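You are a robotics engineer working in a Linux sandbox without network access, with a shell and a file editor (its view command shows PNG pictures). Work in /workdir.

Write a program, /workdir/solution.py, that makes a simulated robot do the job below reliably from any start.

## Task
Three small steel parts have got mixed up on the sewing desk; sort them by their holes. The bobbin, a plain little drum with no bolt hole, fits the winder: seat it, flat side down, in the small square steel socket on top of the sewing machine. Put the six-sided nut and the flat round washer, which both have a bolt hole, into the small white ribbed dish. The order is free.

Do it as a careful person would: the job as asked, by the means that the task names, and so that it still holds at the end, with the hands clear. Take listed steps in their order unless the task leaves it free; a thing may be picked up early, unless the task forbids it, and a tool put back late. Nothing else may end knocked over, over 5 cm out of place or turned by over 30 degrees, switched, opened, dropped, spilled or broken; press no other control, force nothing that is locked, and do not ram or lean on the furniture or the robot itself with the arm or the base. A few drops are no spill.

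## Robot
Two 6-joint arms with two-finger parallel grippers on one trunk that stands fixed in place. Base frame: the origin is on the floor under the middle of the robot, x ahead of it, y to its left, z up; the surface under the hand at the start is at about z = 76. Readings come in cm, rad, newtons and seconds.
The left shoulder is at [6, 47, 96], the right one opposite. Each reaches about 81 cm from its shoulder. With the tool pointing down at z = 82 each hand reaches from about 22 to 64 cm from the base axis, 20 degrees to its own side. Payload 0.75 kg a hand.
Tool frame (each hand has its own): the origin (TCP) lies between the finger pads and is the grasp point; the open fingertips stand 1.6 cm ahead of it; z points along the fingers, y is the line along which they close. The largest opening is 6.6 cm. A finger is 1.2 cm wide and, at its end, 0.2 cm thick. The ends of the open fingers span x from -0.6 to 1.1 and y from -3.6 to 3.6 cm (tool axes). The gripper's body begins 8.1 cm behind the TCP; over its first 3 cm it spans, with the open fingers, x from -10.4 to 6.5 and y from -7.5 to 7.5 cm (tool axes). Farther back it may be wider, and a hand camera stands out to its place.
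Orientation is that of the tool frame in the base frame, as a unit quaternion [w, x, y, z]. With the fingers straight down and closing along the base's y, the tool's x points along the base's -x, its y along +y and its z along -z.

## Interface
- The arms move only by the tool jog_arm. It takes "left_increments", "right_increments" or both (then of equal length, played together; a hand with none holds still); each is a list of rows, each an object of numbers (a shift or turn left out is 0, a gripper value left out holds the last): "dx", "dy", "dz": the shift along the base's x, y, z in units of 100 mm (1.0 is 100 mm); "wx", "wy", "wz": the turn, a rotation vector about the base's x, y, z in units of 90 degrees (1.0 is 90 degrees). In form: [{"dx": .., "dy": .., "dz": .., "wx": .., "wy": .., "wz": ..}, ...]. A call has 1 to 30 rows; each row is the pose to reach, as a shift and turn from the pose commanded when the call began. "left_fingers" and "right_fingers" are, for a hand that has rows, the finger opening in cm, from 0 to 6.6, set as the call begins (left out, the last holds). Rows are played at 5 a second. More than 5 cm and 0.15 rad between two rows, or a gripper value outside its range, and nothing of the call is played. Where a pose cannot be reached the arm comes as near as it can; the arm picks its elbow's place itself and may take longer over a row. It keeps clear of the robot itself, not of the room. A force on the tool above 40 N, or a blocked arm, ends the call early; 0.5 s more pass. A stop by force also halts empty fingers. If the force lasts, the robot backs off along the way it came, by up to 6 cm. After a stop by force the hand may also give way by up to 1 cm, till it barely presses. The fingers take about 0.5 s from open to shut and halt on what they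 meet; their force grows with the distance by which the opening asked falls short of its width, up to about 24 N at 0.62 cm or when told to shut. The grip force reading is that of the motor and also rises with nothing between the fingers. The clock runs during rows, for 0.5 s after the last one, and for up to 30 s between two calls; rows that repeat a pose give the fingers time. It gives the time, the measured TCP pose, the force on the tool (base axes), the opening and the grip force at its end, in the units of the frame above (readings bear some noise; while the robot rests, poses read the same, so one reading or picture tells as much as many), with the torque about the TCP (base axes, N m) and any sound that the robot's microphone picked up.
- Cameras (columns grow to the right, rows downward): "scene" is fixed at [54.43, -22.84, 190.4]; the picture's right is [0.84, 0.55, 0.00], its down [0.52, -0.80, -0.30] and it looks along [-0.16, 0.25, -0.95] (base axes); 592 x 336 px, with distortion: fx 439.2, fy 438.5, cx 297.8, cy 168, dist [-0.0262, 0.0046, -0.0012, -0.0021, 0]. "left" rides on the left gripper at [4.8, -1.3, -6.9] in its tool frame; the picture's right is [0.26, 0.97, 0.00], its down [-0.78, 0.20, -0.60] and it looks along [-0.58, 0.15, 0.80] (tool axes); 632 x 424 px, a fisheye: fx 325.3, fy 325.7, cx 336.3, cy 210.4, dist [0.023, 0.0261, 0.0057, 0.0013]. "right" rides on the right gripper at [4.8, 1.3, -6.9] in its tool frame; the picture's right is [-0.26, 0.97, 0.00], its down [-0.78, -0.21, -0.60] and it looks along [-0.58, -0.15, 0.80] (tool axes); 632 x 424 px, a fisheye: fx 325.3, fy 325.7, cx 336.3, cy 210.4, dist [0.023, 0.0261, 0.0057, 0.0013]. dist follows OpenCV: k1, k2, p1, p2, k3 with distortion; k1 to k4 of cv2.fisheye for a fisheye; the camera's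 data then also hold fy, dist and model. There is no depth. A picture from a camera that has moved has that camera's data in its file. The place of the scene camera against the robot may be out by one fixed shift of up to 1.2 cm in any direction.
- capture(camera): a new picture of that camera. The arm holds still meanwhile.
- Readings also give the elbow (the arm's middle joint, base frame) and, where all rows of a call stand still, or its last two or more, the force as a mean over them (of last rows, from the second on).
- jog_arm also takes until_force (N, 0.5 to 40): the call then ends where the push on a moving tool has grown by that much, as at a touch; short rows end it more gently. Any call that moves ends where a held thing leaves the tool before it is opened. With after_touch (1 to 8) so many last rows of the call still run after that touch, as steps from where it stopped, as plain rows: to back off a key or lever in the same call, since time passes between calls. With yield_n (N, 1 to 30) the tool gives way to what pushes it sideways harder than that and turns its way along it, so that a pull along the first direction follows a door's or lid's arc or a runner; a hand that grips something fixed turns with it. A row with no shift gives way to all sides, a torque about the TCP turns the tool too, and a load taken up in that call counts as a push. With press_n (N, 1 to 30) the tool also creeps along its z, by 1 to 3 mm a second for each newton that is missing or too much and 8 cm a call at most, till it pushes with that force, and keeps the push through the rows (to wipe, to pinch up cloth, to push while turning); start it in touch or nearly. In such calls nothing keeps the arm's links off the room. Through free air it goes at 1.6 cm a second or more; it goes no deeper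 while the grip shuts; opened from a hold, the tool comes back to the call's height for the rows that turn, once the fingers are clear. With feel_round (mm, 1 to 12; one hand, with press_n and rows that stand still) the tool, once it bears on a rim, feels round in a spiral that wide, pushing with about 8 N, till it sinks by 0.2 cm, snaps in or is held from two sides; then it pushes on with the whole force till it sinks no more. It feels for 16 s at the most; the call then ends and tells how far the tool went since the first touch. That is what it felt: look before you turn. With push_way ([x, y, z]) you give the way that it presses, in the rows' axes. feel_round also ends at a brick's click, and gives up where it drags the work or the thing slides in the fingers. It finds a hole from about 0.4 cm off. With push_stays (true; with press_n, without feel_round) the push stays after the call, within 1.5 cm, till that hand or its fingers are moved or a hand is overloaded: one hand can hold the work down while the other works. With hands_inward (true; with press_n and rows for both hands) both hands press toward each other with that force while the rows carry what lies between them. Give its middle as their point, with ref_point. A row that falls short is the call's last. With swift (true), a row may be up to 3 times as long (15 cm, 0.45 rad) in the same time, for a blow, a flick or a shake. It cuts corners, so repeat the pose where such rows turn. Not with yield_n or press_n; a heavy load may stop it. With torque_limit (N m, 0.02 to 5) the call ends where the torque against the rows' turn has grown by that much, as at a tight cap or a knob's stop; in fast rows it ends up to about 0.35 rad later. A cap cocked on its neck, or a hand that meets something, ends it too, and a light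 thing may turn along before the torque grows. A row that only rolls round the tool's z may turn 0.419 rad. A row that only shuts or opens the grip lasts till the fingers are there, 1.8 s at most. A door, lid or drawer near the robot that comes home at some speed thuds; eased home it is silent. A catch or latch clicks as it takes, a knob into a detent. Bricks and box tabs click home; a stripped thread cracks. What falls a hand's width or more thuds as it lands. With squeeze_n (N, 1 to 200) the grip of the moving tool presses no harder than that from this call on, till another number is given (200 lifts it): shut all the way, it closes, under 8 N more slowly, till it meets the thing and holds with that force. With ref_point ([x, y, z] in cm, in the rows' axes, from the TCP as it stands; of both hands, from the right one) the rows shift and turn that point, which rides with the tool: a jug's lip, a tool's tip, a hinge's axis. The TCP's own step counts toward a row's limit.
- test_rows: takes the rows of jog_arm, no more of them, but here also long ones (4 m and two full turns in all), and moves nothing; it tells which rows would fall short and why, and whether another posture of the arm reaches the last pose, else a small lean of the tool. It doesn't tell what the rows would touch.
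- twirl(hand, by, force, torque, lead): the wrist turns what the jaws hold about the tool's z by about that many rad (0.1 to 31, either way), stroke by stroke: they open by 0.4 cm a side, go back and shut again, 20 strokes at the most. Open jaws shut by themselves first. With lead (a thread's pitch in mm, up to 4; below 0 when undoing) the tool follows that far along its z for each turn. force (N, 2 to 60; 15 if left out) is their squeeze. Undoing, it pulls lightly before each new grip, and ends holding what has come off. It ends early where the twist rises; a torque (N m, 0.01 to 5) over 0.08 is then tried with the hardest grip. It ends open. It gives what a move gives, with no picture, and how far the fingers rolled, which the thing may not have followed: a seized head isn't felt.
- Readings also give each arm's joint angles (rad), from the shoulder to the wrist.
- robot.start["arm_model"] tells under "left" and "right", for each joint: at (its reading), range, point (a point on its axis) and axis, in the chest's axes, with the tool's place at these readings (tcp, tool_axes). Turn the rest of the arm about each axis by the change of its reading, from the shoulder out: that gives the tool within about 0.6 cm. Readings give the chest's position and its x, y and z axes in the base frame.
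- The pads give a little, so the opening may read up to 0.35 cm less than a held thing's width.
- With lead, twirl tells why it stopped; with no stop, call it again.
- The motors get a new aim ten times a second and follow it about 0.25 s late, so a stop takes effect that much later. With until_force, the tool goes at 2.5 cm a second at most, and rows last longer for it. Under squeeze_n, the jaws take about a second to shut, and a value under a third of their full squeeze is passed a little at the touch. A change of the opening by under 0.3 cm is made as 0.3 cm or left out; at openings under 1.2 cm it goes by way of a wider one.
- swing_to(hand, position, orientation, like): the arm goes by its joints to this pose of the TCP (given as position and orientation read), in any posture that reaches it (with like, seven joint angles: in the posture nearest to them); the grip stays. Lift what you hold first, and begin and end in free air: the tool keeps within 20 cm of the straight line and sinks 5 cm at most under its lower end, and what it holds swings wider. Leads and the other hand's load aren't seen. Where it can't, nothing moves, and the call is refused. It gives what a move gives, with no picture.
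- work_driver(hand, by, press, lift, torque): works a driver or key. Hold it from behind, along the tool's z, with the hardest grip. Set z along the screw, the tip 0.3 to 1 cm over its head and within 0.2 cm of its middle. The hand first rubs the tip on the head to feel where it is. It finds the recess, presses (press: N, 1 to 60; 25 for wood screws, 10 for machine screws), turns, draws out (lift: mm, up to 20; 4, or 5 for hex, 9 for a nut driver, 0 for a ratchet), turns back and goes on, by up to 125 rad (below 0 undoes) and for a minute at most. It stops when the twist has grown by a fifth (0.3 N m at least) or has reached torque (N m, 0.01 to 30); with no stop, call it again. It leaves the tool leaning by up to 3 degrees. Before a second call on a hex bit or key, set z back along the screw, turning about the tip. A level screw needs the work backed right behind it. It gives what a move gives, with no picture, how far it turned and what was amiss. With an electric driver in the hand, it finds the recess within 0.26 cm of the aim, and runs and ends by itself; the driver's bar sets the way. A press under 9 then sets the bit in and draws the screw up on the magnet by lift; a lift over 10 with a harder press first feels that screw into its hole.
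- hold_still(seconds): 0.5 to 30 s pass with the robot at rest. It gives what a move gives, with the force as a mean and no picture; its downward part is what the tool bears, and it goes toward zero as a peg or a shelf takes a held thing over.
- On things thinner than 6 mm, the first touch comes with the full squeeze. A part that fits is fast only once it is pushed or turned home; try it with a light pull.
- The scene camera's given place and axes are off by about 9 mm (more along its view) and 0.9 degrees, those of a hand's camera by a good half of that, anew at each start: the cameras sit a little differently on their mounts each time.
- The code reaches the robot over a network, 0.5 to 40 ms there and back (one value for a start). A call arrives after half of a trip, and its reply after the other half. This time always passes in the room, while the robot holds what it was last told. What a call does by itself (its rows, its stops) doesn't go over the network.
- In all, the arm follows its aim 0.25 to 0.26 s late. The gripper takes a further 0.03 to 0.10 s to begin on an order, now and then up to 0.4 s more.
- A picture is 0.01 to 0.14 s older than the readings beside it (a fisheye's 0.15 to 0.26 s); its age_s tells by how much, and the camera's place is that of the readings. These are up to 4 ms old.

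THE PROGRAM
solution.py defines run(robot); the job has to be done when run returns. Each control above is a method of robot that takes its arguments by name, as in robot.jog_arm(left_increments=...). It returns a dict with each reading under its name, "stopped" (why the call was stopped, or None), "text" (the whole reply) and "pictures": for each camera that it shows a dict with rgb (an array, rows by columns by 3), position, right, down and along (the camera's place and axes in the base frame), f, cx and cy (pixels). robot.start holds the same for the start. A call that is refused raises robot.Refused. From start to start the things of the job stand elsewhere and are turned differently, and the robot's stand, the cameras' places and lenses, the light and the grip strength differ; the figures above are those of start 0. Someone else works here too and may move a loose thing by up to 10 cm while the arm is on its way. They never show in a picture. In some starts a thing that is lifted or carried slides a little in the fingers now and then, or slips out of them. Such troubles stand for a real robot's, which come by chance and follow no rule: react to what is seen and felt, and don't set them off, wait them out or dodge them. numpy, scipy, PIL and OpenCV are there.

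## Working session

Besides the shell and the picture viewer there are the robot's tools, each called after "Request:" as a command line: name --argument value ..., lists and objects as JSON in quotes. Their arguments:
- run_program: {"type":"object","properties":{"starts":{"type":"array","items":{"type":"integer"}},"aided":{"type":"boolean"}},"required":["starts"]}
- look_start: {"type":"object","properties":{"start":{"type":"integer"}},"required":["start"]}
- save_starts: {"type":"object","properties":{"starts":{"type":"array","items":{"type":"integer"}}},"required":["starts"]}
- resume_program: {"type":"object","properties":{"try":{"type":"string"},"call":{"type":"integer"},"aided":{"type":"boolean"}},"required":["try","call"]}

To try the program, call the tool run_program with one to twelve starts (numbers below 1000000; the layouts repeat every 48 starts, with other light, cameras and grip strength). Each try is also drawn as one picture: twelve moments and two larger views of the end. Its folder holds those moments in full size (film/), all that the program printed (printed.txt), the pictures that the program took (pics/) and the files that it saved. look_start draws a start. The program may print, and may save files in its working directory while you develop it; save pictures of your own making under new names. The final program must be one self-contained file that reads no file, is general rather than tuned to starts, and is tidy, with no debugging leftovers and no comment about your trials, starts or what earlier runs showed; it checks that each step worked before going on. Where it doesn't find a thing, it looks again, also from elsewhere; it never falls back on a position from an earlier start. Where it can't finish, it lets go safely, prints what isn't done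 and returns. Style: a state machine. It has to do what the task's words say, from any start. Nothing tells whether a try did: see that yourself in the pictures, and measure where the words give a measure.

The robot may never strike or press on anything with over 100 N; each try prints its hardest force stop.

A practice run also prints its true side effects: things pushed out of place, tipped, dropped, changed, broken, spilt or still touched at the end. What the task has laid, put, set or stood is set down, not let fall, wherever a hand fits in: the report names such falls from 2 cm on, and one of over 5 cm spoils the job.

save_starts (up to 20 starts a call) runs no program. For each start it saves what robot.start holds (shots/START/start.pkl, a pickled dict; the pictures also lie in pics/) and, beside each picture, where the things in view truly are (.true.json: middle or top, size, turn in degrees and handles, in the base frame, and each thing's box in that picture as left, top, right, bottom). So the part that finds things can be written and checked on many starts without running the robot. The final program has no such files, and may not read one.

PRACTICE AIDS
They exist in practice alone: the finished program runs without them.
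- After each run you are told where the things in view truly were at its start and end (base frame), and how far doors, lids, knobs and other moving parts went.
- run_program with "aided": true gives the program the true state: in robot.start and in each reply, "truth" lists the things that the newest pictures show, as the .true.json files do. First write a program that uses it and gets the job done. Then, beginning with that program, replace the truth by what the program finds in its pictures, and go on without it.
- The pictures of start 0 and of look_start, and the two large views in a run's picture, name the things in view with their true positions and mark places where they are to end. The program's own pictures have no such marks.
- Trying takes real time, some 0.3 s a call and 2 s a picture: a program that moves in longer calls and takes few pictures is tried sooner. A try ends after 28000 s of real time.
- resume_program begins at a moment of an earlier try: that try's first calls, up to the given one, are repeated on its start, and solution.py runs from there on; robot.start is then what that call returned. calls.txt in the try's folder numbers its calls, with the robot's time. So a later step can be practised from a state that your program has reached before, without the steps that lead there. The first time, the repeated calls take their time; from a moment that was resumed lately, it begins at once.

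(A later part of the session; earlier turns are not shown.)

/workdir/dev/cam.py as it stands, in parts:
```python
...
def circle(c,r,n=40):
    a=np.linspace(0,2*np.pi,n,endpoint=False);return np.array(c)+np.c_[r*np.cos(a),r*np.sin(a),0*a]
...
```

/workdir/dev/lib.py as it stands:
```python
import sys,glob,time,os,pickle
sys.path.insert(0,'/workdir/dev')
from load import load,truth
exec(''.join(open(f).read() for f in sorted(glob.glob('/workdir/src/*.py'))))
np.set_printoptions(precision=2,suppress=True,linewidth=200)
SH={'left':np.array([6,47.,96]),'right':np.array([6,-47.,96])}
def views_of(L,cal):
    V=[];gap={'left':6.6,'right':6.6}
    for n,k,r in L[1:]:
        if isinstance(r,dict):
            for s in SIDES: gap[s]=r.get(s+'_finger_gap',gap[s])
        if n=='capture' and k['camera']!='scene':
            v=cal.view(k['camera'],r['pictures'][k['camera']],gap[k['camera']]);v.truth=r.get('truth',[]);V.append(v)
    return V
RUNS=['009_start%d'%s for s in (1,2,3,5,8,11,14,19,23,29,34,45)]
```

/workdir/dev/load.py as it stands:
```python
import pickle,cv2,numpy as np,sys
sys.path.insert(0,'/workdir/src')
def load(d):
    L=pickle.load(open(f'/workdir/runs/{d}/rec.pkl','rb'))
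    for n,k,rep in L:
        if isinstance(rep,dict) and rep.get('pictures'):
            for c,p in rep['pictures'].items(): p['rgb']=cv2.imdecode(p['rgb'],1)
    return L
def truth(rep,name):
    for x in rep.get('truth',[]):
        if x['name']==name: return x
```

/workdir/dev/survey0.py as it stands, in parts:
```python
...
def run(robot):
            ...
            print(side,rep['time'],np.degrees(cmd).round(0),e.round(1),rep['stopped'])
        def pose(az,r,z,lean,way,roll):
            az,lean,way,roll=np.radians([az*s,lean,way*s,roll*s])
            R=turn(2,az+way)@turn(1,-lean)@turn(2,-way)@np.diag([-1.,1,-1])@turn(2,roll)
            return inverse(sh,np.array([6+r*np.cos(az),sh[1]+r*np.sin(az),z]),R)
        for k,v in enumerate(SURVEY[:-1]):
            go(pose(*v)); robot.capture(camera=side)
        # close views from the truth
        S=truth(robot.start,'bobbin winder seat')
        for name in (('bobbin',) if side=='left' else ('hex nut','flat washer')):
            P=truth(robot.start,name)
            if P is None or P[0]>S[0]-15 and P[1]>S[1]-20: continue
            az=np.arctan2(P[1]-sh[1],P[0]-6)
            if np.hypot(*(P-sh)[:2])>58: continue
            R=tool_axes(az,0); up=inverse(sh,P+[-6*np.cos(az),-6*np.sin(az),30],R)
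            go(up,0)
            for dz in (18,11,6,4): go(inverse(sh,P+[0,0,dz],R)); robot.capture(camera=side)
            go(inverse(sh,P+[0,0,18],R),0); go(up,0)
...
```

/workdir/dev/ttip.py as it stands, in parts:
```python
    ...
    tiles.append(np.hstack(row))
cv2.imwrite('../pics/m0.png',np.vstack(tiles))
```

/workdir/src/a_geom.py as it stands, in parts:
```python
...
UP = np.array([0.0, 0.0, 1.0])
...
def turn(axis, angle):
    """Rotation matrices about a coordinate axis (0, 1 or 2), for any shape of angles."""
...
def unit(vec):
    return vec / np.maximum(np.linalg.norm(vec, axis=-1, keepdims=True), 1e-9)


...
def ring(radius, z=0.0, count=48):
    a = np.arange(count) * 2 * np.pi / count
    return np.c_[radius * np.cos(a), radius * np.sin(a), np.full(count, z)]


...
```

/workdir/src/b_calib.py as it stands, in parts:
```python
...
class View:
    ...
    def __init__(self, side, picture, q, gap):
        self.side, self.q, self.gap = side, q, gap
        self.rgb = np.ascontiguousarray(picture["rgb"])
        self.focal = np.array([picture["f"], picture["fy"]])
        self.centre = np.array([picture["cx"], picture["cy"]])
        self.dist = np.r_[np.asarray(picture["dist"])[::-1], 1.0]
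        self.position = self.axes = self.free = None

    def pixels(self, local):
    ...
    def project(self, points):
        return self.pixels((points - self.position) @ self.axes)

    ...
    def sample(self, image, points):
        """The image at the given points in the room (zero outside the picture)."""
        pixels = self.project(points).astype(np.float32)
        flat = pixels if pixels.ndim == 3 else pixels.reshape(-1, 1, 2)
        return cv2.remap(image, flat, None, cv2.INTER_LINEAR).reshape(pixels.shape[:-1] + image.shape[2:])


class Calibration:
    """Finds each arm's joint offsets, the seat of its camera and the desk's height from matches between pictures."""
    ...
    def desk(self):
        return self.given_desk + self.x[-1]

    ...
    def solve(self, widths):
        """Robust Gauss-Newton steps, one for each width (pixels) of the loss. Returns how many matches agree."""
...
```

View /workdir/pics/m0.png

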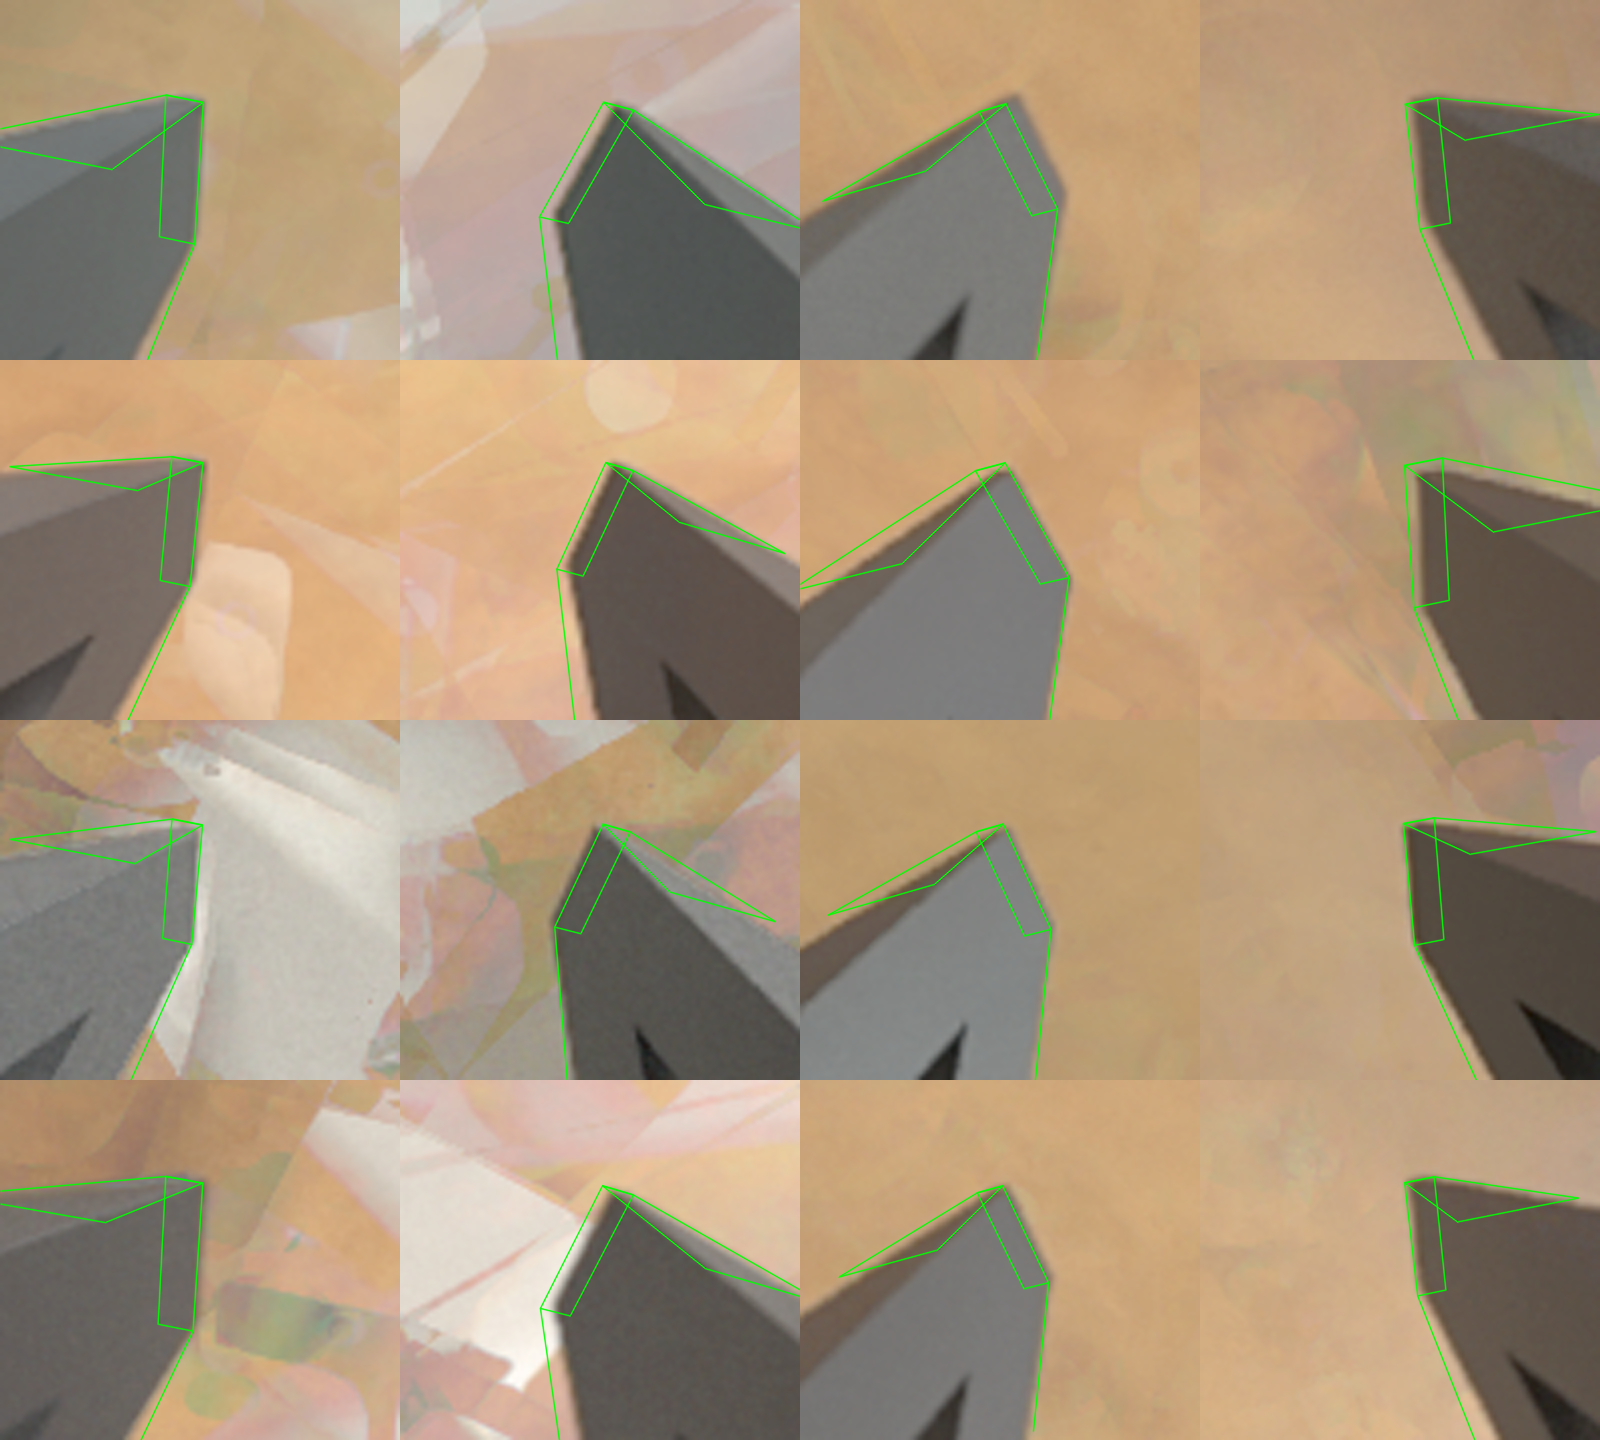

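```bash
cd /workdir/dev && cat >> lib.py <<'EOF'
def setup(run):
    L=load(run);cal=Calibration(L[0][2],SH,76.);cal.x=np.load(f'/workdir/runs/{run}/x.npy');V=views_of(L,cal)
    return L,cal,V
def tr(v,name):
    for x in v.truth:
        if x['name']==name: return np.array(x.get('centre') or x.get('top'))
def grid(c,half,res):
    g=np.arange(-half,half+1e-6,res);xx,yy=np.meshgrid(g,g);return np.stack([xx+c[0],yy+c[1],0*xx+c[2]],-1)
EOF
cat > tpatch.py <<'EOF'
from lib import *
rows=[]
for run in ['009_start%d'%s for s in (3,5,8,14,29,34)]:
    L,cal,V=setup(run)
    for nm,h in (('bobbin',1.2),('hex nut',.8),('flat washer',.2)):
        t=[]
        for v in V:
            P=tr(v,nm)
            if P is None: continue
            P[2]=cal.desk+h;G=grid(P,2.4,0.05)
            if v.sample(v.free,G)[30:66,30:66].mean()<0.9: continue
            t.append((np.linalg.norm(v.position-P),v.sample(v.rgb,G)[:96,:96,::-1].copy()))
        t.sort(key=lambda a:a[0]);idx=np.unique(np.linspace(0,len(t)-1,18).astype(int))
        for k in idx: cv2.putText(t[k][1],'%d'%t[k][0],(0,10),0,.35,(0,255,0))
        rows.append(np.hstack([t[k][1] for k in idx]+[np.zeros((96,96,3),np.uint8)]*(18-len(idx))))
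cv2.imwrite('../pics/m0.png',np.vstack(rows))
EOF
python3 tpatch.py
```

```text
(no output)
```

View /workdir/pics/m0.png

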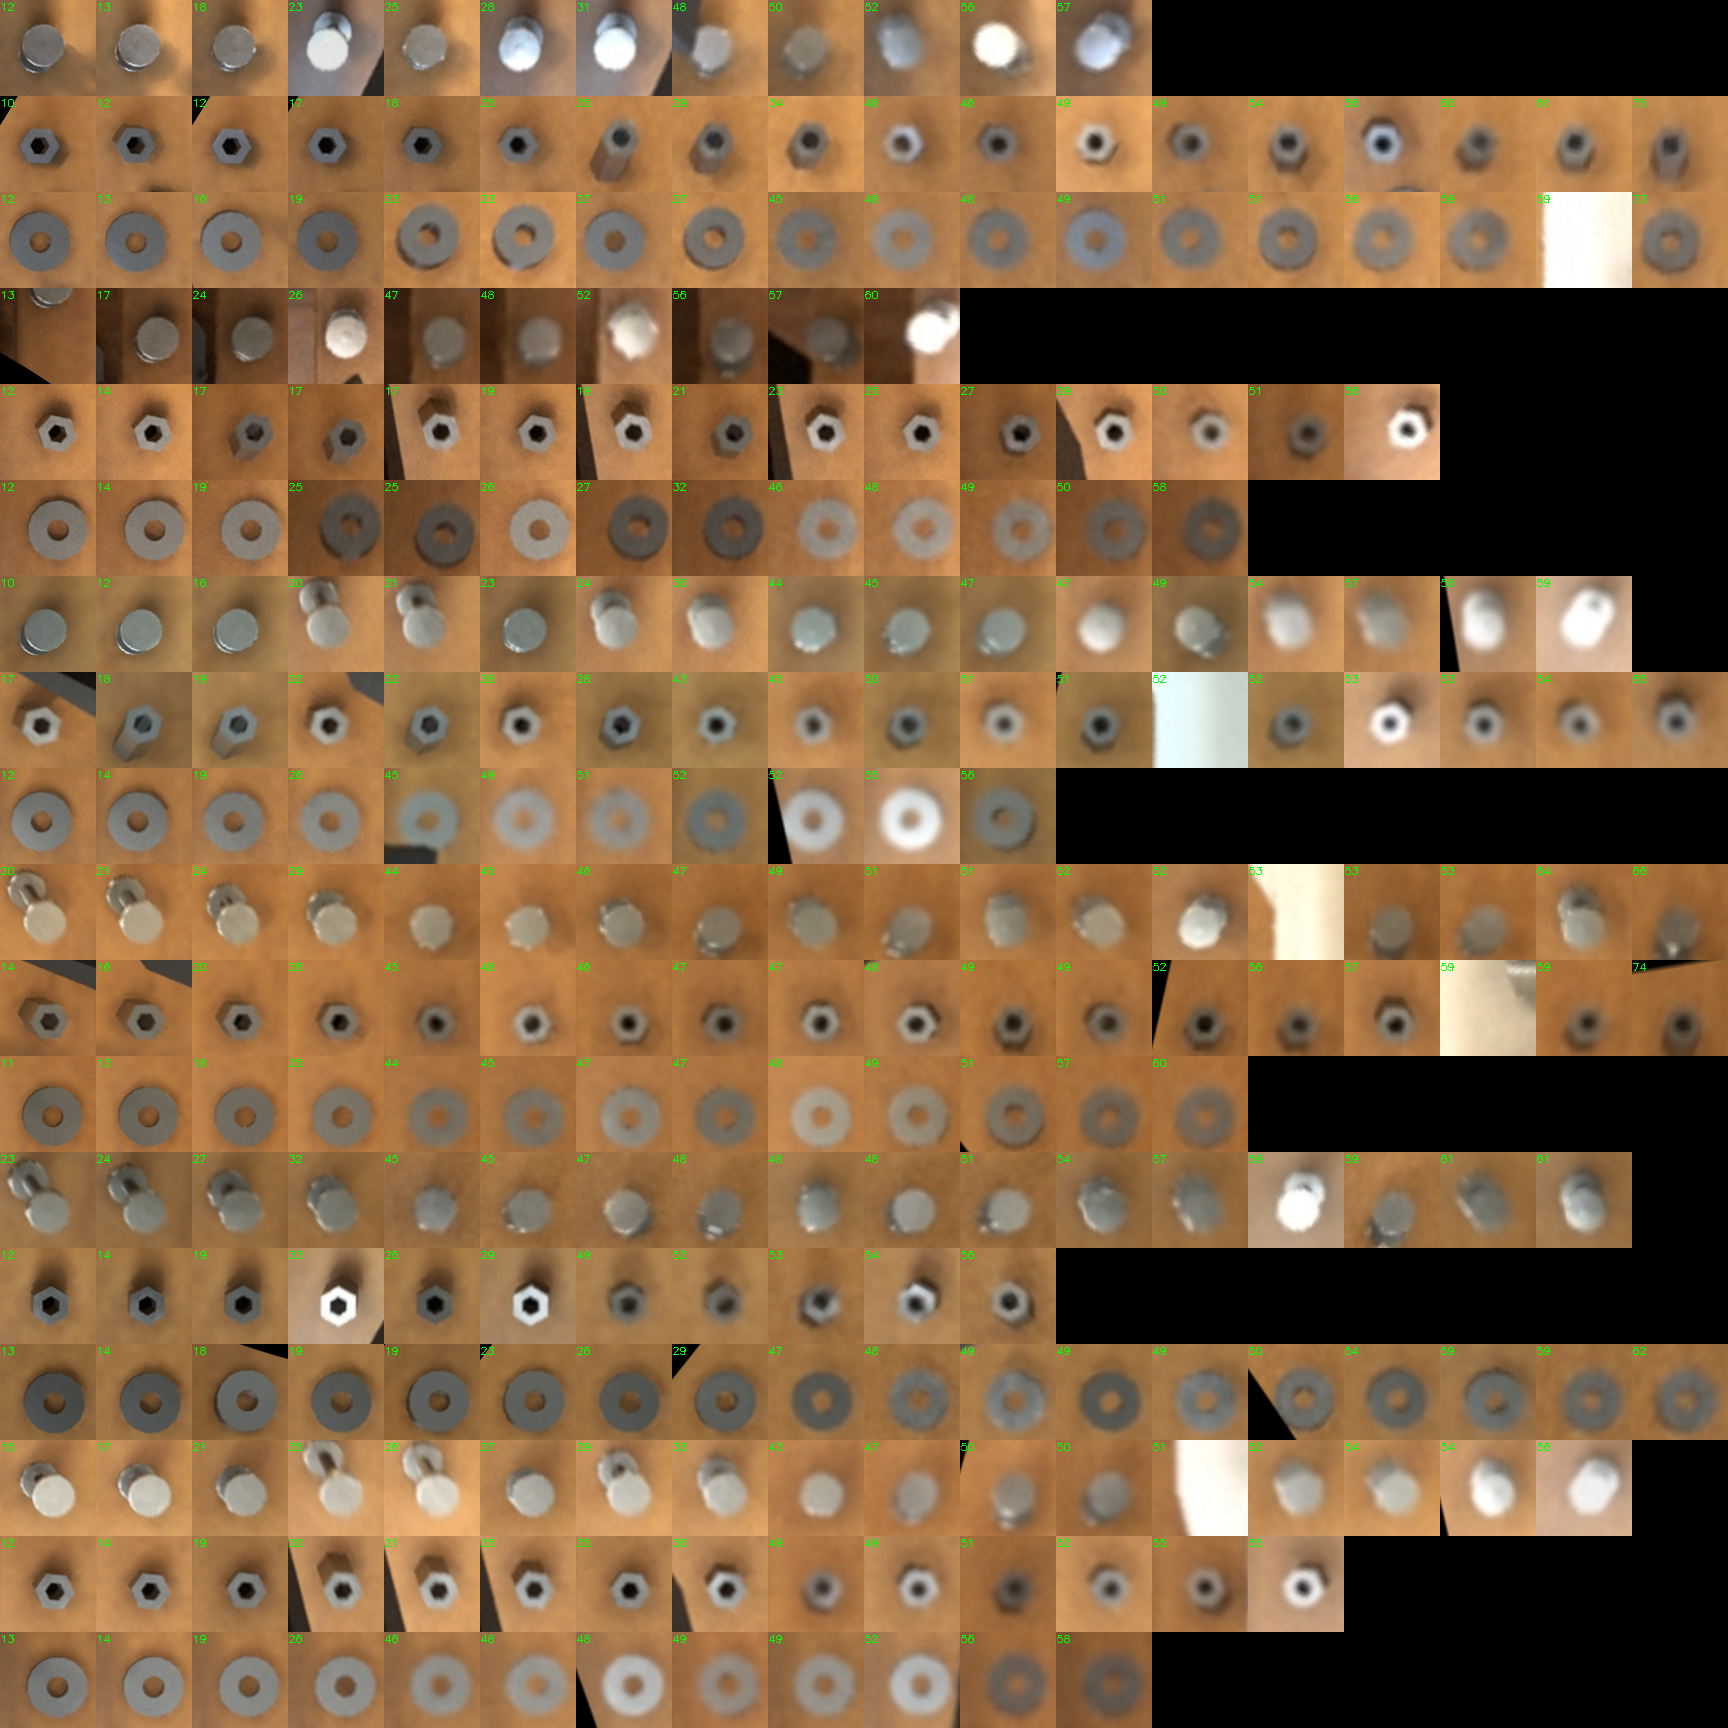

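```bash
cd /workdir/dev && cat > tpatch2.py <<'EOF'
from lib import *
rows=[]
for nm,h,half,res in (('bobbin winder seat',26,4,.04),('ramekin',4.6,6.5,.065)):
  for run in ['009_start%d'%s for s in ((3,5,8,14,29,34) if h>10 else (3,29))]:
        L,cal,V=setup(run);t=[]
        P=[tr(v,nm) for v in V if tr(v,nm) is not None][0];P[2]=cal.desk+h;G=grid(P,half,res)
        for v in V:
            if v.sample(v.free,G)[70:130,70:130].mean()<0.9 or v.position[2]<P[2]+4: continue
            t.append((np.linalg.norm(v.position-P),v.sample(v.rgb,G)[:200,:200,::-1].copy()))
        t.sort(key=lambda a:a[0]);idx=np.unique(np.linspace(0,len(t)-1,8).astype(int))
        for k in idx: cv2.putText(t[k][1],'%d'%t[k][0],(0,12),0,.45,(0,155,0))
        rows.append(np.hstack([t[k][1] for k in idx]+[np.zeros((200,200,3),np.uint8)]*(8-len(idx))))
cv2.imwrite('../pics/m0.png',np.vstack(rows))
EOF
python3 tpatch2.py
```

```text
(no output)
```

View /workdir/pics/m0.png

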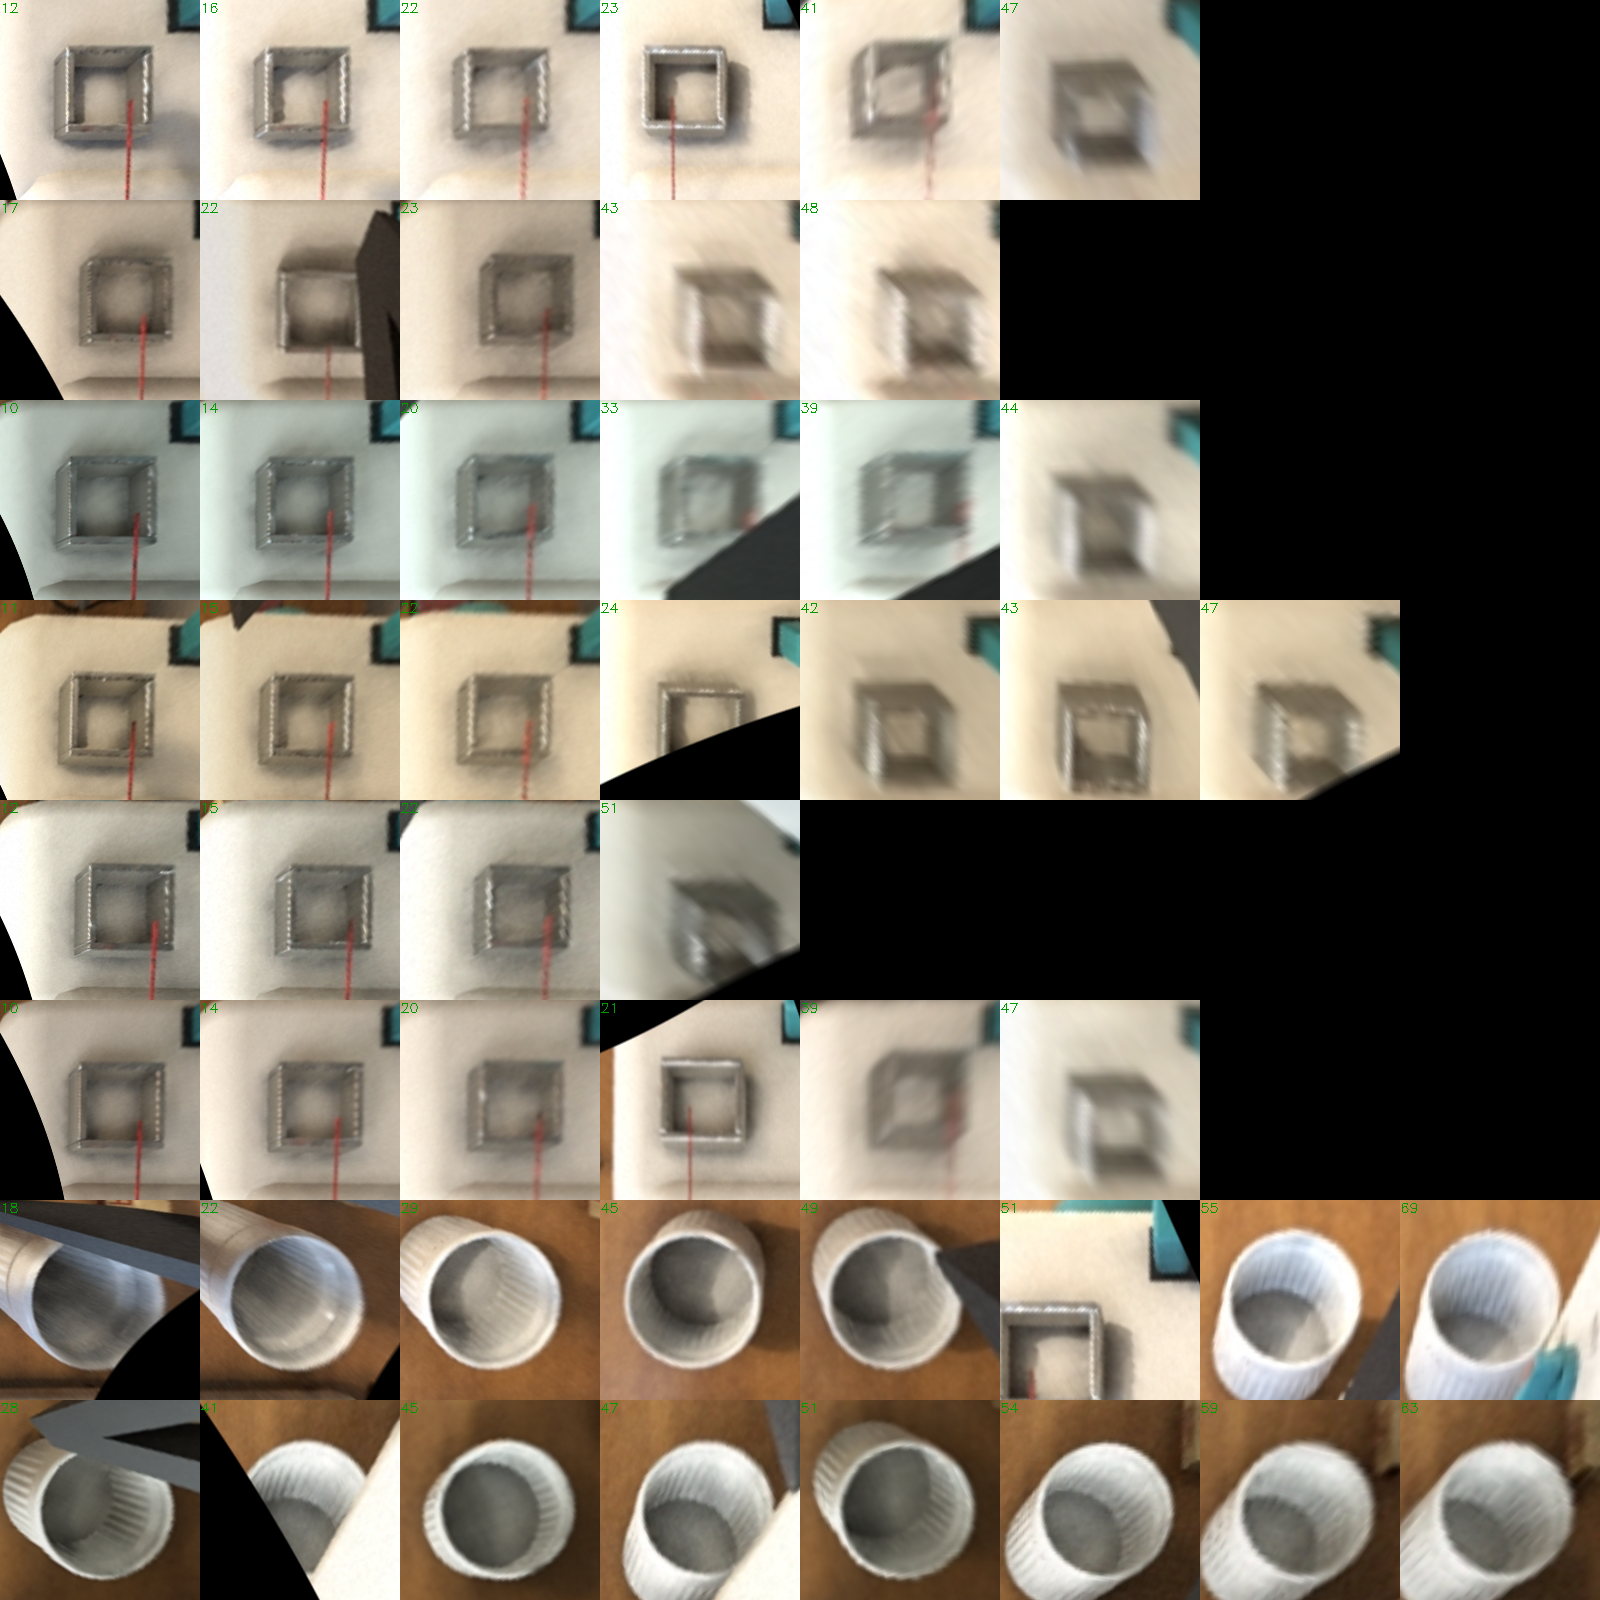

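```bash
cd /workdir && cat > src/c_see.py <<'EOF'


# ---------------------------------------------------------------- the things of the job (cm)

class Shape:
    """An upright body on its foot: an outline with its outward normals, and a height."""

    def __init__(self, radius, height, corners=0, foot=None, band=0.35):
        self.radius, self.height, self.corners, self.band = radius, height, corners, band
        self.taper = 1.0 if foot is None else foot / radius
        self.normals = self.outline = ring(1.0)
        if corners:
            faces = ring(1.0, count=corners)
            along = np.linspace(-0.75, 0.75, 48 // corners)[:, None, None] * np.tan(np.pi / corners)
            self.outline = (faces + along * np.cross(UP, faces)).reshape(-1, 3)
            self.normals = np.tile(faces, (len(along), 1))
        self.outline = self.outline * radius

    def top(self, eye):
        return self.outline + self.height * UP, self.normals

    def silhouette(self, eye):
        top, foot = self.outline + self.height * UP, self.outline * self.taper
        slope = self.radius * (1 - self.taper) / self.height
        facing = ((eye - top) * (self.normals - slope * UP)).sum(1) > 0
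        return np.where(facing[:, None], foot, top), self.normals


SHAPES = {"bobbin": Shape(1.05, 1.2), "nut": Shape(0.865, 0.8, corners=6, band=0.3), "washer": Shape(1.5, 0.2),
          "dish": Shape(4.5, 4.6, foot=4.1, band=0.8), "socket": Shape(1.6, 0.6, corners=4, band=0.25)}
PARTS = ("bobbin", "nut", "washer")
DISH_FLOOR, DISH_INNER = 1.1, 3.5

# The sewing machine in a frame at its socket's floor: x from front to back, y toward the needle.
MACHINE_HEIGHT = 26.0
MACHINE_MARKS = (("teal", (1.8, -7.2, -6.0)), ("teal", (-5.2, -0.5, -10.0)), ("teal", (3.7, -3.5, 0.7)),
                 ("red", (3.1, 16.0, 2.5)), ("red", (-7.0, -2.0, -22.8)), ("green", (-3.4, 25.0, -9.0)))
MACHINE_BOXES = (((-6.2, -6.0, -26.0), (9.8, 30.0, -20.0)), ((-4.2, -5.5, -20.0), (7.8, 5.2, 0.0)),
                 ((-2.9, 5.0, -8.0), (6.5, 29.3, 0.0)), ((-3.9, 21.0, -20.0), (7.0, 29.3, 0.0)),
                 ((-1.9, -8.8, -9.7), (5.5, -5.5, -2.3)), ((-6.4, -2.2, -11.7), (-4.0, 1.2, -8.3)),
                 ((-7.8, -3.5, -24.0), (-6.0, -0.5, -21.6)), ((2.7, -4.7, 0.0), (4.7, -2.3, 1.5)),
                 ((1.4, 14.2, 0.0), (4.8, 17.8, 5.2)))


# ---------------------------------------------------------------- finding things in pictures

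def warmth(rgb):
    """High on the wooden desk, low on steel and china."""
    rgb = rgb.astype(np.float32)
    return (rgb[..., 0] - rgb[..., 2]) / (rgb[..., 0] + rgb[..., 2] + 16)


def brightness(rgb):
    return np.log(rgb.astype(np.float32).mean(-1) + 10)


def paint(rgb, colour):
    red, green, blue = np.moveaxis(rgb.astype(np.float32) + 6, -1, 0)
    return np.float32({"teal": (np.minimum(green, blue) > 1.2 * red) & (blue > 0.8 * green) & (green > 0.8 * blue),
                       "red": (red > 1.6 * green) & (blue > 0.8 * green),
                       "green": (green > 1.15 * red) & (green > 1.25 * blue)}[colour])


def plane(centre, half, cell):
    """A level grid of points; rows go along y and columns along x."""
    ticks = np.arange(-round(half / cell), round(half / cell) + 1) * cell
    return centre + np.stack(np.meshgrid(ticks, ticks, [0.0]), -1)[:, :, 0]


def fit_edges(views, signal, edges, pose, spread, reaches, band):
    """Shifts and turns a body (pose: x, y, z, yaw) till its edges lie where the signal rises outward.

    Returns the pose, how well the signal across the edges follows a clean step (up to 1) and that step's size.
    """
    first, pose, spread = np.array(pose, float), np.array(pose, float), np.array(spread, float)
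    images = [getattr(view, signal) for view in views]
    ticks = np.linspace(-1, 1, 31)

    def traces():
        rot = turn(2, pose[3])
        for view, image in zip(views, images):
            arms, normals = (a @ rot.T for a in edges((view.position - pose[:3]) @ rot))
            sight = pose[:3] + arms - view.position
            pixel = np.linalg.norm(sight, axis=1) / view.focal[0] / np.linalg.norm(
                np.cross(unit(sight), normals), axis=1)
            yield view, image, arms, normals, sight, pixel

    def across(view, image, arms, normals, offsets):
        return view.sample(image, (pose[:3] + arms)[:, None] + offsets[..., None] * normals[:, None])

    for reach in reaches:
        rows, found, weights = [], [], []
        for view, image, arms, normals, sight, pixel in traces():
            span, half = np.maximum(reach, 3 * pixel)[:, None], np.maximum(0.03, 1.3 * pixel)[:, None]
            rise = (across(view, image, arms, normals, ticks * span + half)
                    - across(view, image, arms, normals, ticks * span - half))
            rise = np.maximum(rise, 0) * across(view, view.free, arms, normals, ticks * span).min(1, keepdims=True)
            peak = ticks[(rise * (1 - 0.6 * ticks ** 2)).argmax(1)][:, None]
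            near = rise ** 2 * (np.abs(ticks - peak) * span <= half + span / 15)
            offset = (near * ticks * span).sum(1) / (near.sum(1) + 1e-9)
            strength = np.minimum(rise.max(1) / (np.percentile(rise.max(1), 60) + 1e-6), 1)
            row = np.c_[normals[:, :2], -(normals * sight).sum(1) / sight[:, 2], np.cross(arms, normals)[:, 2]]
            rows.append(row / pixel[:, None])
            found.append(offset / pixel)
            weights.append(strength ** 2 / 4)
        rows, found, weights = np.vstack(rows) * spread, np.concatenate(found), np.concatenate(weights)
        step = np.zeros(4)
        for width in (8, 4, 2, 1.2, 1.2):
            trust = weights / (1 + ((found - rows @ step) / width) ** 2)
            step = np.linalg.solve(rows.T @ (rows * trust[:, None]) + np.eye(4),
                                   rows.T @ (trust * found) + (first - pose) / spread)
        pose += step * spread

    likeness, size = [], []
    for view, image, arms, normals, _, pixel in traces():
        offsets = np.tile(ticks * band, (len(arms), 1))
        seen = across(view, view.free, arms, normals, offsets).min(1) > 0.5
        if seen.mean() > 0.5:
            values = across(view, image, arms, normals, offsets)[seen].ravel()
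            ideal = np.tanh(offsets / (1.3 * pixel[:, None]))[seen].ravel()
            shared = np.mean((values - values.mean()) * ideal)
            likeness.append(shared / (values.std() * ideal.std() + 1e-6))
            size.append(2 * shared / ideal.var())
    return pose, max(likeness, default=0.0), max(size, default=0.0)


def pale_spots(view, height, inner, outer, cell):
    """Places at that height where a pale patch about as big as `inner` lies amid wood."""
    points = plane(np.r_[view.position[:2], height], 1.2 * (view.position[2] - height) + outer, cell)
    warm, free = view.sample(view.warmth, points), view.sample(view.free, points)
    size = round(outer / cell)
    radius = np.hypot(*np.mgrid[-size:size + 1, -size:size + 1]) * cell

    def mean(where):
        kernel = np.float32(where) / where.sum()
        seen = cv2.filter2D(free, -1, kernel)
        return cv2.filter2D(warm * free, -1, kernel) / (seen + 1e-3), seen

    (inside, seen), (around, _) = mean(radius <= inner), mean((radius > 0.8 * outer) & (radius <= outer))
    drop = (around - inside) * (seen > 0.6)
    peaks = (drop == cv2.dilate(drop, np.ones((size, size)))) & (around > 0.1) & (drop > 0.25 * around)
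    return points[peaks]


def has_dark_hole(view, pose, height):
    centre, rim = (view.sample(view.brightness, pose[:3] + ring(r, height)).mean() for r in (0.18, 0.68))
    return rim - centre > 0.22


def fit_on_desk(view, name, place, reach=0.6):
    """Fits one thing near a place on the desk. Returns its pose and a score, which is 0 if it is something else."""
    shape = SHAPES[name]
    edges = shape.top if name == "nut" else shape.silhouette
    reaches = (reach, 0.3, 0.15) if name in PARTS else (2.0, 1.0, 0.4)
    fits = [fit_edges([view], "warmth", edges, np.r_[place, yaw], (2, 2, 1e-3, 1), reaches, shape.band)
            for yaw in (np.radians([0, 20, 40]) if shape.corners else [0])]
    pose, score, size = max(fits, key=lambda fit: fit[1])
    if name in ("nut", "bobbin") and has_dark_hole(view, pose, shape.height) != (name == "nut"):
        return pose, 0.0
    if name == "washer":
        hole, face = (view.sample(view.warmth, pose[:3] + ring(r, shape.height)).mean() for r in (0.2, 1.0))
        score *= hole - face > 0.3 * size
    return pose, score * (size > 0.08)


def sightings(view, desk):
    """All that looks like a part or the dish in a view, as (name, pose, score)."""
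    found = []
    for spot in pale_spots(view, desk + 0.7, 1.1, 2.4, 0.15):
        fits = [(name, *fit_on_desk(view, name, np.r_[spot[:2], desk])) for name in PARTS]
        found.append(max(fits, key=lambda fit: fit[2]))
    for spot in pale_spots(view, desk + 2.3, 4.0, 6.5, 0.4):
        found.append(("dish", *fit_on_desk(view, "dish", np.r_[spot[:2], desk])))
    return [fit for fit in found if fit[2] > 0.6]


def find_machine(views, height, cell=0.5):
    """The socket's pose by a vote of the machine's coloured knobs, and how many of them agree."""
    points = plane(np.zeros(3), 100, cell)
    votes = []
    for colour, mark in MACHINE_MARKS:
        level = points + (height + mark[2]) * UP
        hits = sum(view.sample(cv2.dilate(paint(view.rgb, colour) * view.free, np.ones((3, 3))), level) for view in views)
        seen = sum(view.sample(view.free, level) for view in views)
        votes.append(cv2.GaussianBlur(np.minimum(hits / (0.5 * seen + 1), 1), None, 0.7 / cell))
    best = np.zeros(4), 0.0
    for yaw in np.radians(np.arange(-180, 180, 1.5)):
        total = sum(cv2.warpAffine(vote, np.c_[np.eye(2), -(turn(2, yaw) @ mark)[:2] / cell], vote.shape)
                    for vote, (_, mark) in zip(votes, MACHINE_MARKS))
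        if total.max() > best[1]:
            best = np.r_[points.reshape(-1, 3)[total.argmax(), :2], height, yaw], total.max()
    return best


def fit_socket(views, pose, reaches):
    shape = SHAPES["socket"]
    return fit_edges(views, "brightness", shape.silhouette, pose, (1, 1, 0.3, 0.05), reaches, shape.band)
EOF
python3 - <<'EOF'
import re
p='/workdir/src/b_calib.py';s=open(p).read()
s=s.replace("""        self.position = self.axes = self.free = None
""","""        self.warmth, self.brightness = warmth(self.rgb), brightness(self.rgb)
        self.position = self.axes = self.free = None
""")
open(p,'w').write(s)
EOF
cd dev && cat > tsee.py <<'EOF'
from lib import *
NM={'bobbin':'bobbin','nut':'hex nut','washer':'flat washer','dish':'ramekin'}
stat={n:[] for n in NM};fp=[];miss=[];T=0
for run in RUNS:
    L,cal,V=setup(run);D={n:[] for n in NM}
    for k,v in enumerate(V):
        t=time.time();S=sightings(v,cal.desk);T+=time.time()-t
        for n,p,s in S:
            P=[tr(w,NM[n]) for w in V[k::-1]+V[k:] if tr(w,NM[n]) is not None]
            if P and np.hypot(*(p[:2]-P[0][:2]))<1.2: D[n].append(np.r_[p[:2]-P[0][:2],s,np.linalg.norm(v.position-P[0]),k])
            else: fp.append((run,k,n,p[:2].round(1),round(s,2)))
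    o=run[4:]
    for n in NM:
        d=np.array(D[n]).reshape(-1,5);m=np.median(d[:,:2],0);e=np.hypot(*(d[:,:2]-m).T)
        o+=' | %s %d/%d %s e %.2f/%.2f s %.2f'%(n[0],(d[:,3]>38).sum(),len(d),m,np.median(e),e.max() if len(e) else 0,np.median(d[:,2]))
    print(o)
print(T);print(len(fp));[print(f) for f in sorted(fp,key=lambda f:-f[4])[:25]]
EOF
python3 tsee.py 2>&1 | grep -v Warn
```

```text
start1 | b 5/5 [0.13 0.18] e 0.06/0.15 s 0.98 | n 10/18 [0.25 0.19] e 0.04/0.16 s 0.98 | w 9/13 [0.33 0.11] e 0.05/0.17 s 0.99 | d 14/17 [0.27 0.22] e 0.09/0.21 s 0.97
start2 | b 7/7 [0.05 0.47] e 0.03/0.12 s 0.98 | n 7/7 [0.02 0.39] e 0.04/0.06 s 0.96 | w 5/5 [0.28 0.35] e 0.02/0.05 s 0.99 | d 7/7 [0.18 0.58] e 0.04/0.17 s 0.93
start3 | b 6/13 [-0.46 -0.09] e 0.17/0.28 s 0.94 | n 12/22 [-0.46  0.  ] e 0.06/0.20 s 0.98 | w 14/26 [-0.44 -0.04] e 0.11/0.48 s 0.98 | d 14/21 [-0.52  0.  ] e 0.04/0.11 s 0.94
start5 | b 6/9 [0.59 0.07] e 0.08/0.19 s 0.97 | n 5/17 [0.51 0.05] e 0.08/0.31 s 0.98 | w 5/11 [0.55 0.04] e 0.07/0.32 s 0.99 | d 15/16 [0.58 0.12] e 0.10/0.26 s 0.93
start8 | b 10/18 [-0.22  0.23] e 0.08/0.19 s 0.98 | n 12/20 [-0.21  0.23] e 0.10/0.25 s 0.97 | w 8/12 [-0.22  0.21] e 0.11/0.20 s 0.99 | d 15/17 [-0.2   0.28] e 0.10/0.23 s 0.95
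start11 | b 13/20 [0.27 0.38] e 0.06/0.13 s 0.99 | n 8/14 [0.45 0.33] e 0.09/0.14 s 0.98 | w 10/15 [0.62 0.48] e 0.06/0.17 s 1.00 | d 14/18 [0.46 0.48] e 0.04/0.12 s 0.93
start14 | b 13/16 [-0.05  0.72] e 0.05/0.15 s 0.98 | n 14/18 [0.17 0.78] e 0.06/0.18 s 0.98 | w 9/13 [0.3  0.64] e 0.05/0.18 s 0.98 | d 14/15 [0.12 1.08] e 0.07/0.20 s 0.97
start19 | b 8/10 [ 0.06 -0.01] e 0.05/0.19 s 0.98 | n 14/17 [-0.08 -0.01] e 0.09/0.22 s 0.97 | w 8/12 [0.01 0.01] e 0.08/0.18 s 0.99 | d 8/8 [-0.12 -0.13] e 0.12/0.28 s 0.91
start23 | b 3/3 [-0.74  0.17] e 0.06/0.17 s 0.98 | n 4/4 [-0.58  0.08] e 0.08/0.16 s 0.96 | w 6/6 [-0.4   0.33] e 0.03/0.08 s 0.99 | d 4/4 [-0.57  0.44] e 0.03/0.26 s 0.89
start29 | b 13/16 [0.08 0.55] e 0.06/0.13 s 0.98 | n 7/13 [0.14 0.4 ] e 0.06/0.13 s 0.97 | w 12/20 [0.33 0.44] e 0.07/0.18 s 0.99 | d 13/18 [0.25 0.68] e 0.08/0.15 s 0.94
start34 | b 12/18 [0.27 0.32] e 0.06/0.14 s 0.98 | n 6/13 [0.3  0.26] e 0.04/0.14 s 0.98 | w 9/13 [0.43 0.24] e 0.06/0.16 s 0.99 | d 13/17 [0.36 0.47] e 0.06/0.12 s 0.96
start45 | b 9/9 [-0.1  -0.19] e 0.04/0.12 s 0.98 | n 12/12 [-0.15 -0.16] e 0.07/0.12 s 0.96 | w 10/14 [-0.17 -0.13] e 0.04/0.09 s 0.99 | d 14/15 [-0.21 -0.18] e 0.13/0.23 s 0.92
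140.35514664649963
66
('009_start5', 26, 'bobbin', array([22.7,  3.3]), np.float64(0.98))
('009_start8', 0, 'bobbin', array([27.9, -3.5]), np.float64(0.97))
('009_start45', 6, 'bobbin', array([ 33. , -25.9]), np.float64(0.94))
('009_start8', 5, 'bobbin', array([ 56.6, -16. ]), np.float64(0.77))
('009_start2', 6, 'bobbin', array([36.1, 31.6]), np.float64(0.75))
('009_start8', 14, 'bobbin', array([33. , 49.7]), np.float64(0.74))
('009_start14', 8, 'bobbin', array([ 57.2, -18.7]), np.float64(0.74))
('009_start8', 17, 'bobbin', array([ 56.5, -16.1]), np.float64(0.71))
('009_start19', 6, 'dish', array([ 50.4, -44.7]), np.float64(0.71))
('009_start14', 2, 'bobbin', array([ 57.3, -18.6]), np.float64(0.7))
('009_start2', 6, 'bobbin', array([ 58.1, -10.1]), np.float64(0.69))
('009_start14', 4, 'bobbin', array([ 53. , -40.6]), np.float64(0.69))
('009_start34', 6, 'bobbin', array([36.6, 30.8]), np.float64(0.69))
('009_start8', 7, 'bobbin', array([ 52.1, -41.6]), np.float64(0.68))
('009_start34', 5, 'bobbin', array([ 57.1, -14.5]), np.float64(0.68))
('009_start34', 8, 'bobbin', array([19.7,  0.7]), np.float64(0.68))
('009_start8', 5, 'nut', array([19.8,  4.6]), np.float64(0.67))
('009_start8', 17, 'bobbin', array([19.4, -3.3]), np.float64(0.67))
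('009_start14', 8, 'bobbin', array([19.6, -7.8]), np.float64(0.67))
('009_start23', 6, 'bobbin', array([ 57.3, -10.4]), np.float64(0.67))
('009_start29', 10, 'bobbin', array([24.4, -2.6]), np.float64(0.67))
('009_start34', 5, 'bobbin', array([ 57. , -10.7]), np.float64(0.67))
('009_start8', 9, 'bobbin', array([19.2, -2.2]), np.float64(0.66))
('009_start11', 6, 'bobbin', array([ 64.3, -16. ]), np.float64(0.66))
('009_start14', 14, 'bobbin', array([34. , 52.6]), np.float64(0.66))
```

```bash
cd /workdir/dev && cat > tmach.py <<'EOF'
from lib import *
from cam import poly
tiles=[]
for run in RUNS:
    L,cal,V=setup(run);S=[v for v in V if v.side=='right'][:8]+[v for v in V if v.side=='left'][:8]
    t=time.time();pose,sc=find_machine(S,cal.desk+26);t=time.time()-t
    P=[tr(v,'bobbin winder seat') for v in V if tr(v,'bobbin winder seat') is not None][0]
    good=[v for v in S if v.sample(v.free,pose[:3]+ring(2.)).mean()>.9 and v.position[2]>pose[2]+5]
    p1,s1,z1=fit_socket(good,pose,(1,.5,.3))
    print(run[4:],'vote %.2f'%sc,pose[:3]-P,'%.1f'%np.degrees(pose[3]),'| n',len(good),p1[:2]-P[:2],'%.2f %.1f s %.2f %.2f'%(p1[2]-cal.desk,np.degrees(p1[3]),s1,z1),end='')
    C=[v for v in V if v.side=='left'][-3:]
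    if len(C) and np.linalg.norm(C[-1].position-P)<16:
        p2,s2,z2=fit_socket(C,p1,(.6,.3,.15,.1));print('| close',p2[:2]-P[:2],'%.2f %.1f s %.2f %.2f'%(p2[2]-cal.desk,np.degrees(p2[3]),s2,z2),end='')
        print('\n       single:',[ (fit_socket([c],p2,(.15,.1))[0]-p2)[:3] for c in C],end='')
        v=C[-1];c=v.project(p2[:3]).astype(int)-[75,60];c=np.maximum(c,0);tl=cv2.resize(v.rgb[c[1]:c[1]+110,c[0]:c[0]+150,::-1],None,fx=3,fy=3,interpolation=cv2.INTER_CUBIC)
        for u in v.project(p2[:3]+SHAPES['socket'].silhouette((v.position-p2[:3])@turn(2,p2[3]))[0]@turn(2,p2[3]).T): cv2.circle(tl,tuple(np.int32((u-c+.5)*3)),1,(0,255,0),-1)
        tiles.append(tl)
    print()
tiles+=[0*tiles[0]]*(-len(tiles)%4)
cv2.imwrite('../pics/m0.png',np.vstack([np.hstack(tiles[i:i+4]) for i in range(0,len(tiles),4)]))
EOF
python3 tmach.py
```

```text
start1 vote 4.62 [ 0.3    0.    -0.136] 0.0 | n 3 [0.194 0.197] 26.14 0.1 s 0.87 0.55
start2 vote 4.20 [-0.2    0.5    0.472] 0.0 | n 1 [0.618 0.57 ] 26.05 0.1 s 0.34 0.29
start3 vote 4.86 [-0.2    0.     0.109] 0.0 | n 3 [-0.191  0.077] 25.87 0.3 s 0.61 0.50| close [-0.345  0.072] 26.06 0.3 s 0.72 0.32
       single: [array([-0.046,  0.047,  0.017]), array([-0.097,  0.071,  0.095]), array([ 0.037, -0.032, -0.025])]
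start5 vote 4.35 [0.8   0.    0.102] 0.0 | n 2 [0.421 0.469] 25.81 0.1 s 0.43 0.37| close [0.82  0.062] 25.90 0.1 s 0.84 0.33
       single: [array([-0.041,  0.106,  0.052]), array([-0.019, -0.03 ,  0.011]), array([-0.122,  0.02 ,  0.156])]
start8 vote 4.67 [-0.2    0.     0.289] 0.0 | n 1 [-0.764  0.61 ] 25.88 -0.0 s 0.36 0.32| close [ 0.2   -0.102] 25.48 0.7 s 0.60 0.25
       single: [array([-0.152,  0.243,  0.278]), array([ 0.192, -0.213, -0.252]), array([-0.013,  0.029,  0.016])]
start11 vote 4.92 [0.3   0.5   0.294] 0.0 | n 2 [0.181 0.457] 26.03 0.2 s 0.76 0.48| close [0.181 0.587] 26.08 0.4 s 0.77 0.33
       single: [array([ 0.057, -0.035, -0.036]), array([-0.017,  0.02 ,  0.008]), array([ 0.003, -0.016, -0.003])]
start14 vote 4.21 [-0.2   1.    0.11] 1.5 | n 2 [-0.146  1.025] 25.89 1.6 s 0.74 0.43| close [0.737 0.062] 24.92 0.5 s 0.61 0.30
       single: [array([ 0.08 , -0.125, -0.189]), array([ 0.188, -0.19 , -0.193]), array([ 0.07 , -0.097, -0.032])]
start19 vote 4.79 [ 0.3   -0.5    0.432] 0.0 | n 2 [-0.127 -0.311] 26.11 0.4 s 0.77 0.42
start23 vote 3.90 [-0.7    0.     0.224] 0.0 | n 1 [0.208 0.085] 26.07 -0.3 s 0.28 0.25Traceback (most recent call last):
  File "/workdir/dev/tmach.py", line 9, in <module>
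    p1,s1,z1=fit_socket(good,pose,(1,.5,.3))
             ~~~~~~~~~~^^^^^^^^^^^^^^^^^^^^^
  File "<string>", line 471, in fit_socket
  File "<string>", line 380, in fit_edges
    return _nx.concatenate(arrs, 0, dtype=dtype, casting=casting)
           ~~~~~~~~~~~~~~~^^^^^^^^^^^^^^^^^^^^^^^^^^^^^^^^^^^^^^^
ValueError: need at least one array to concatenate
```

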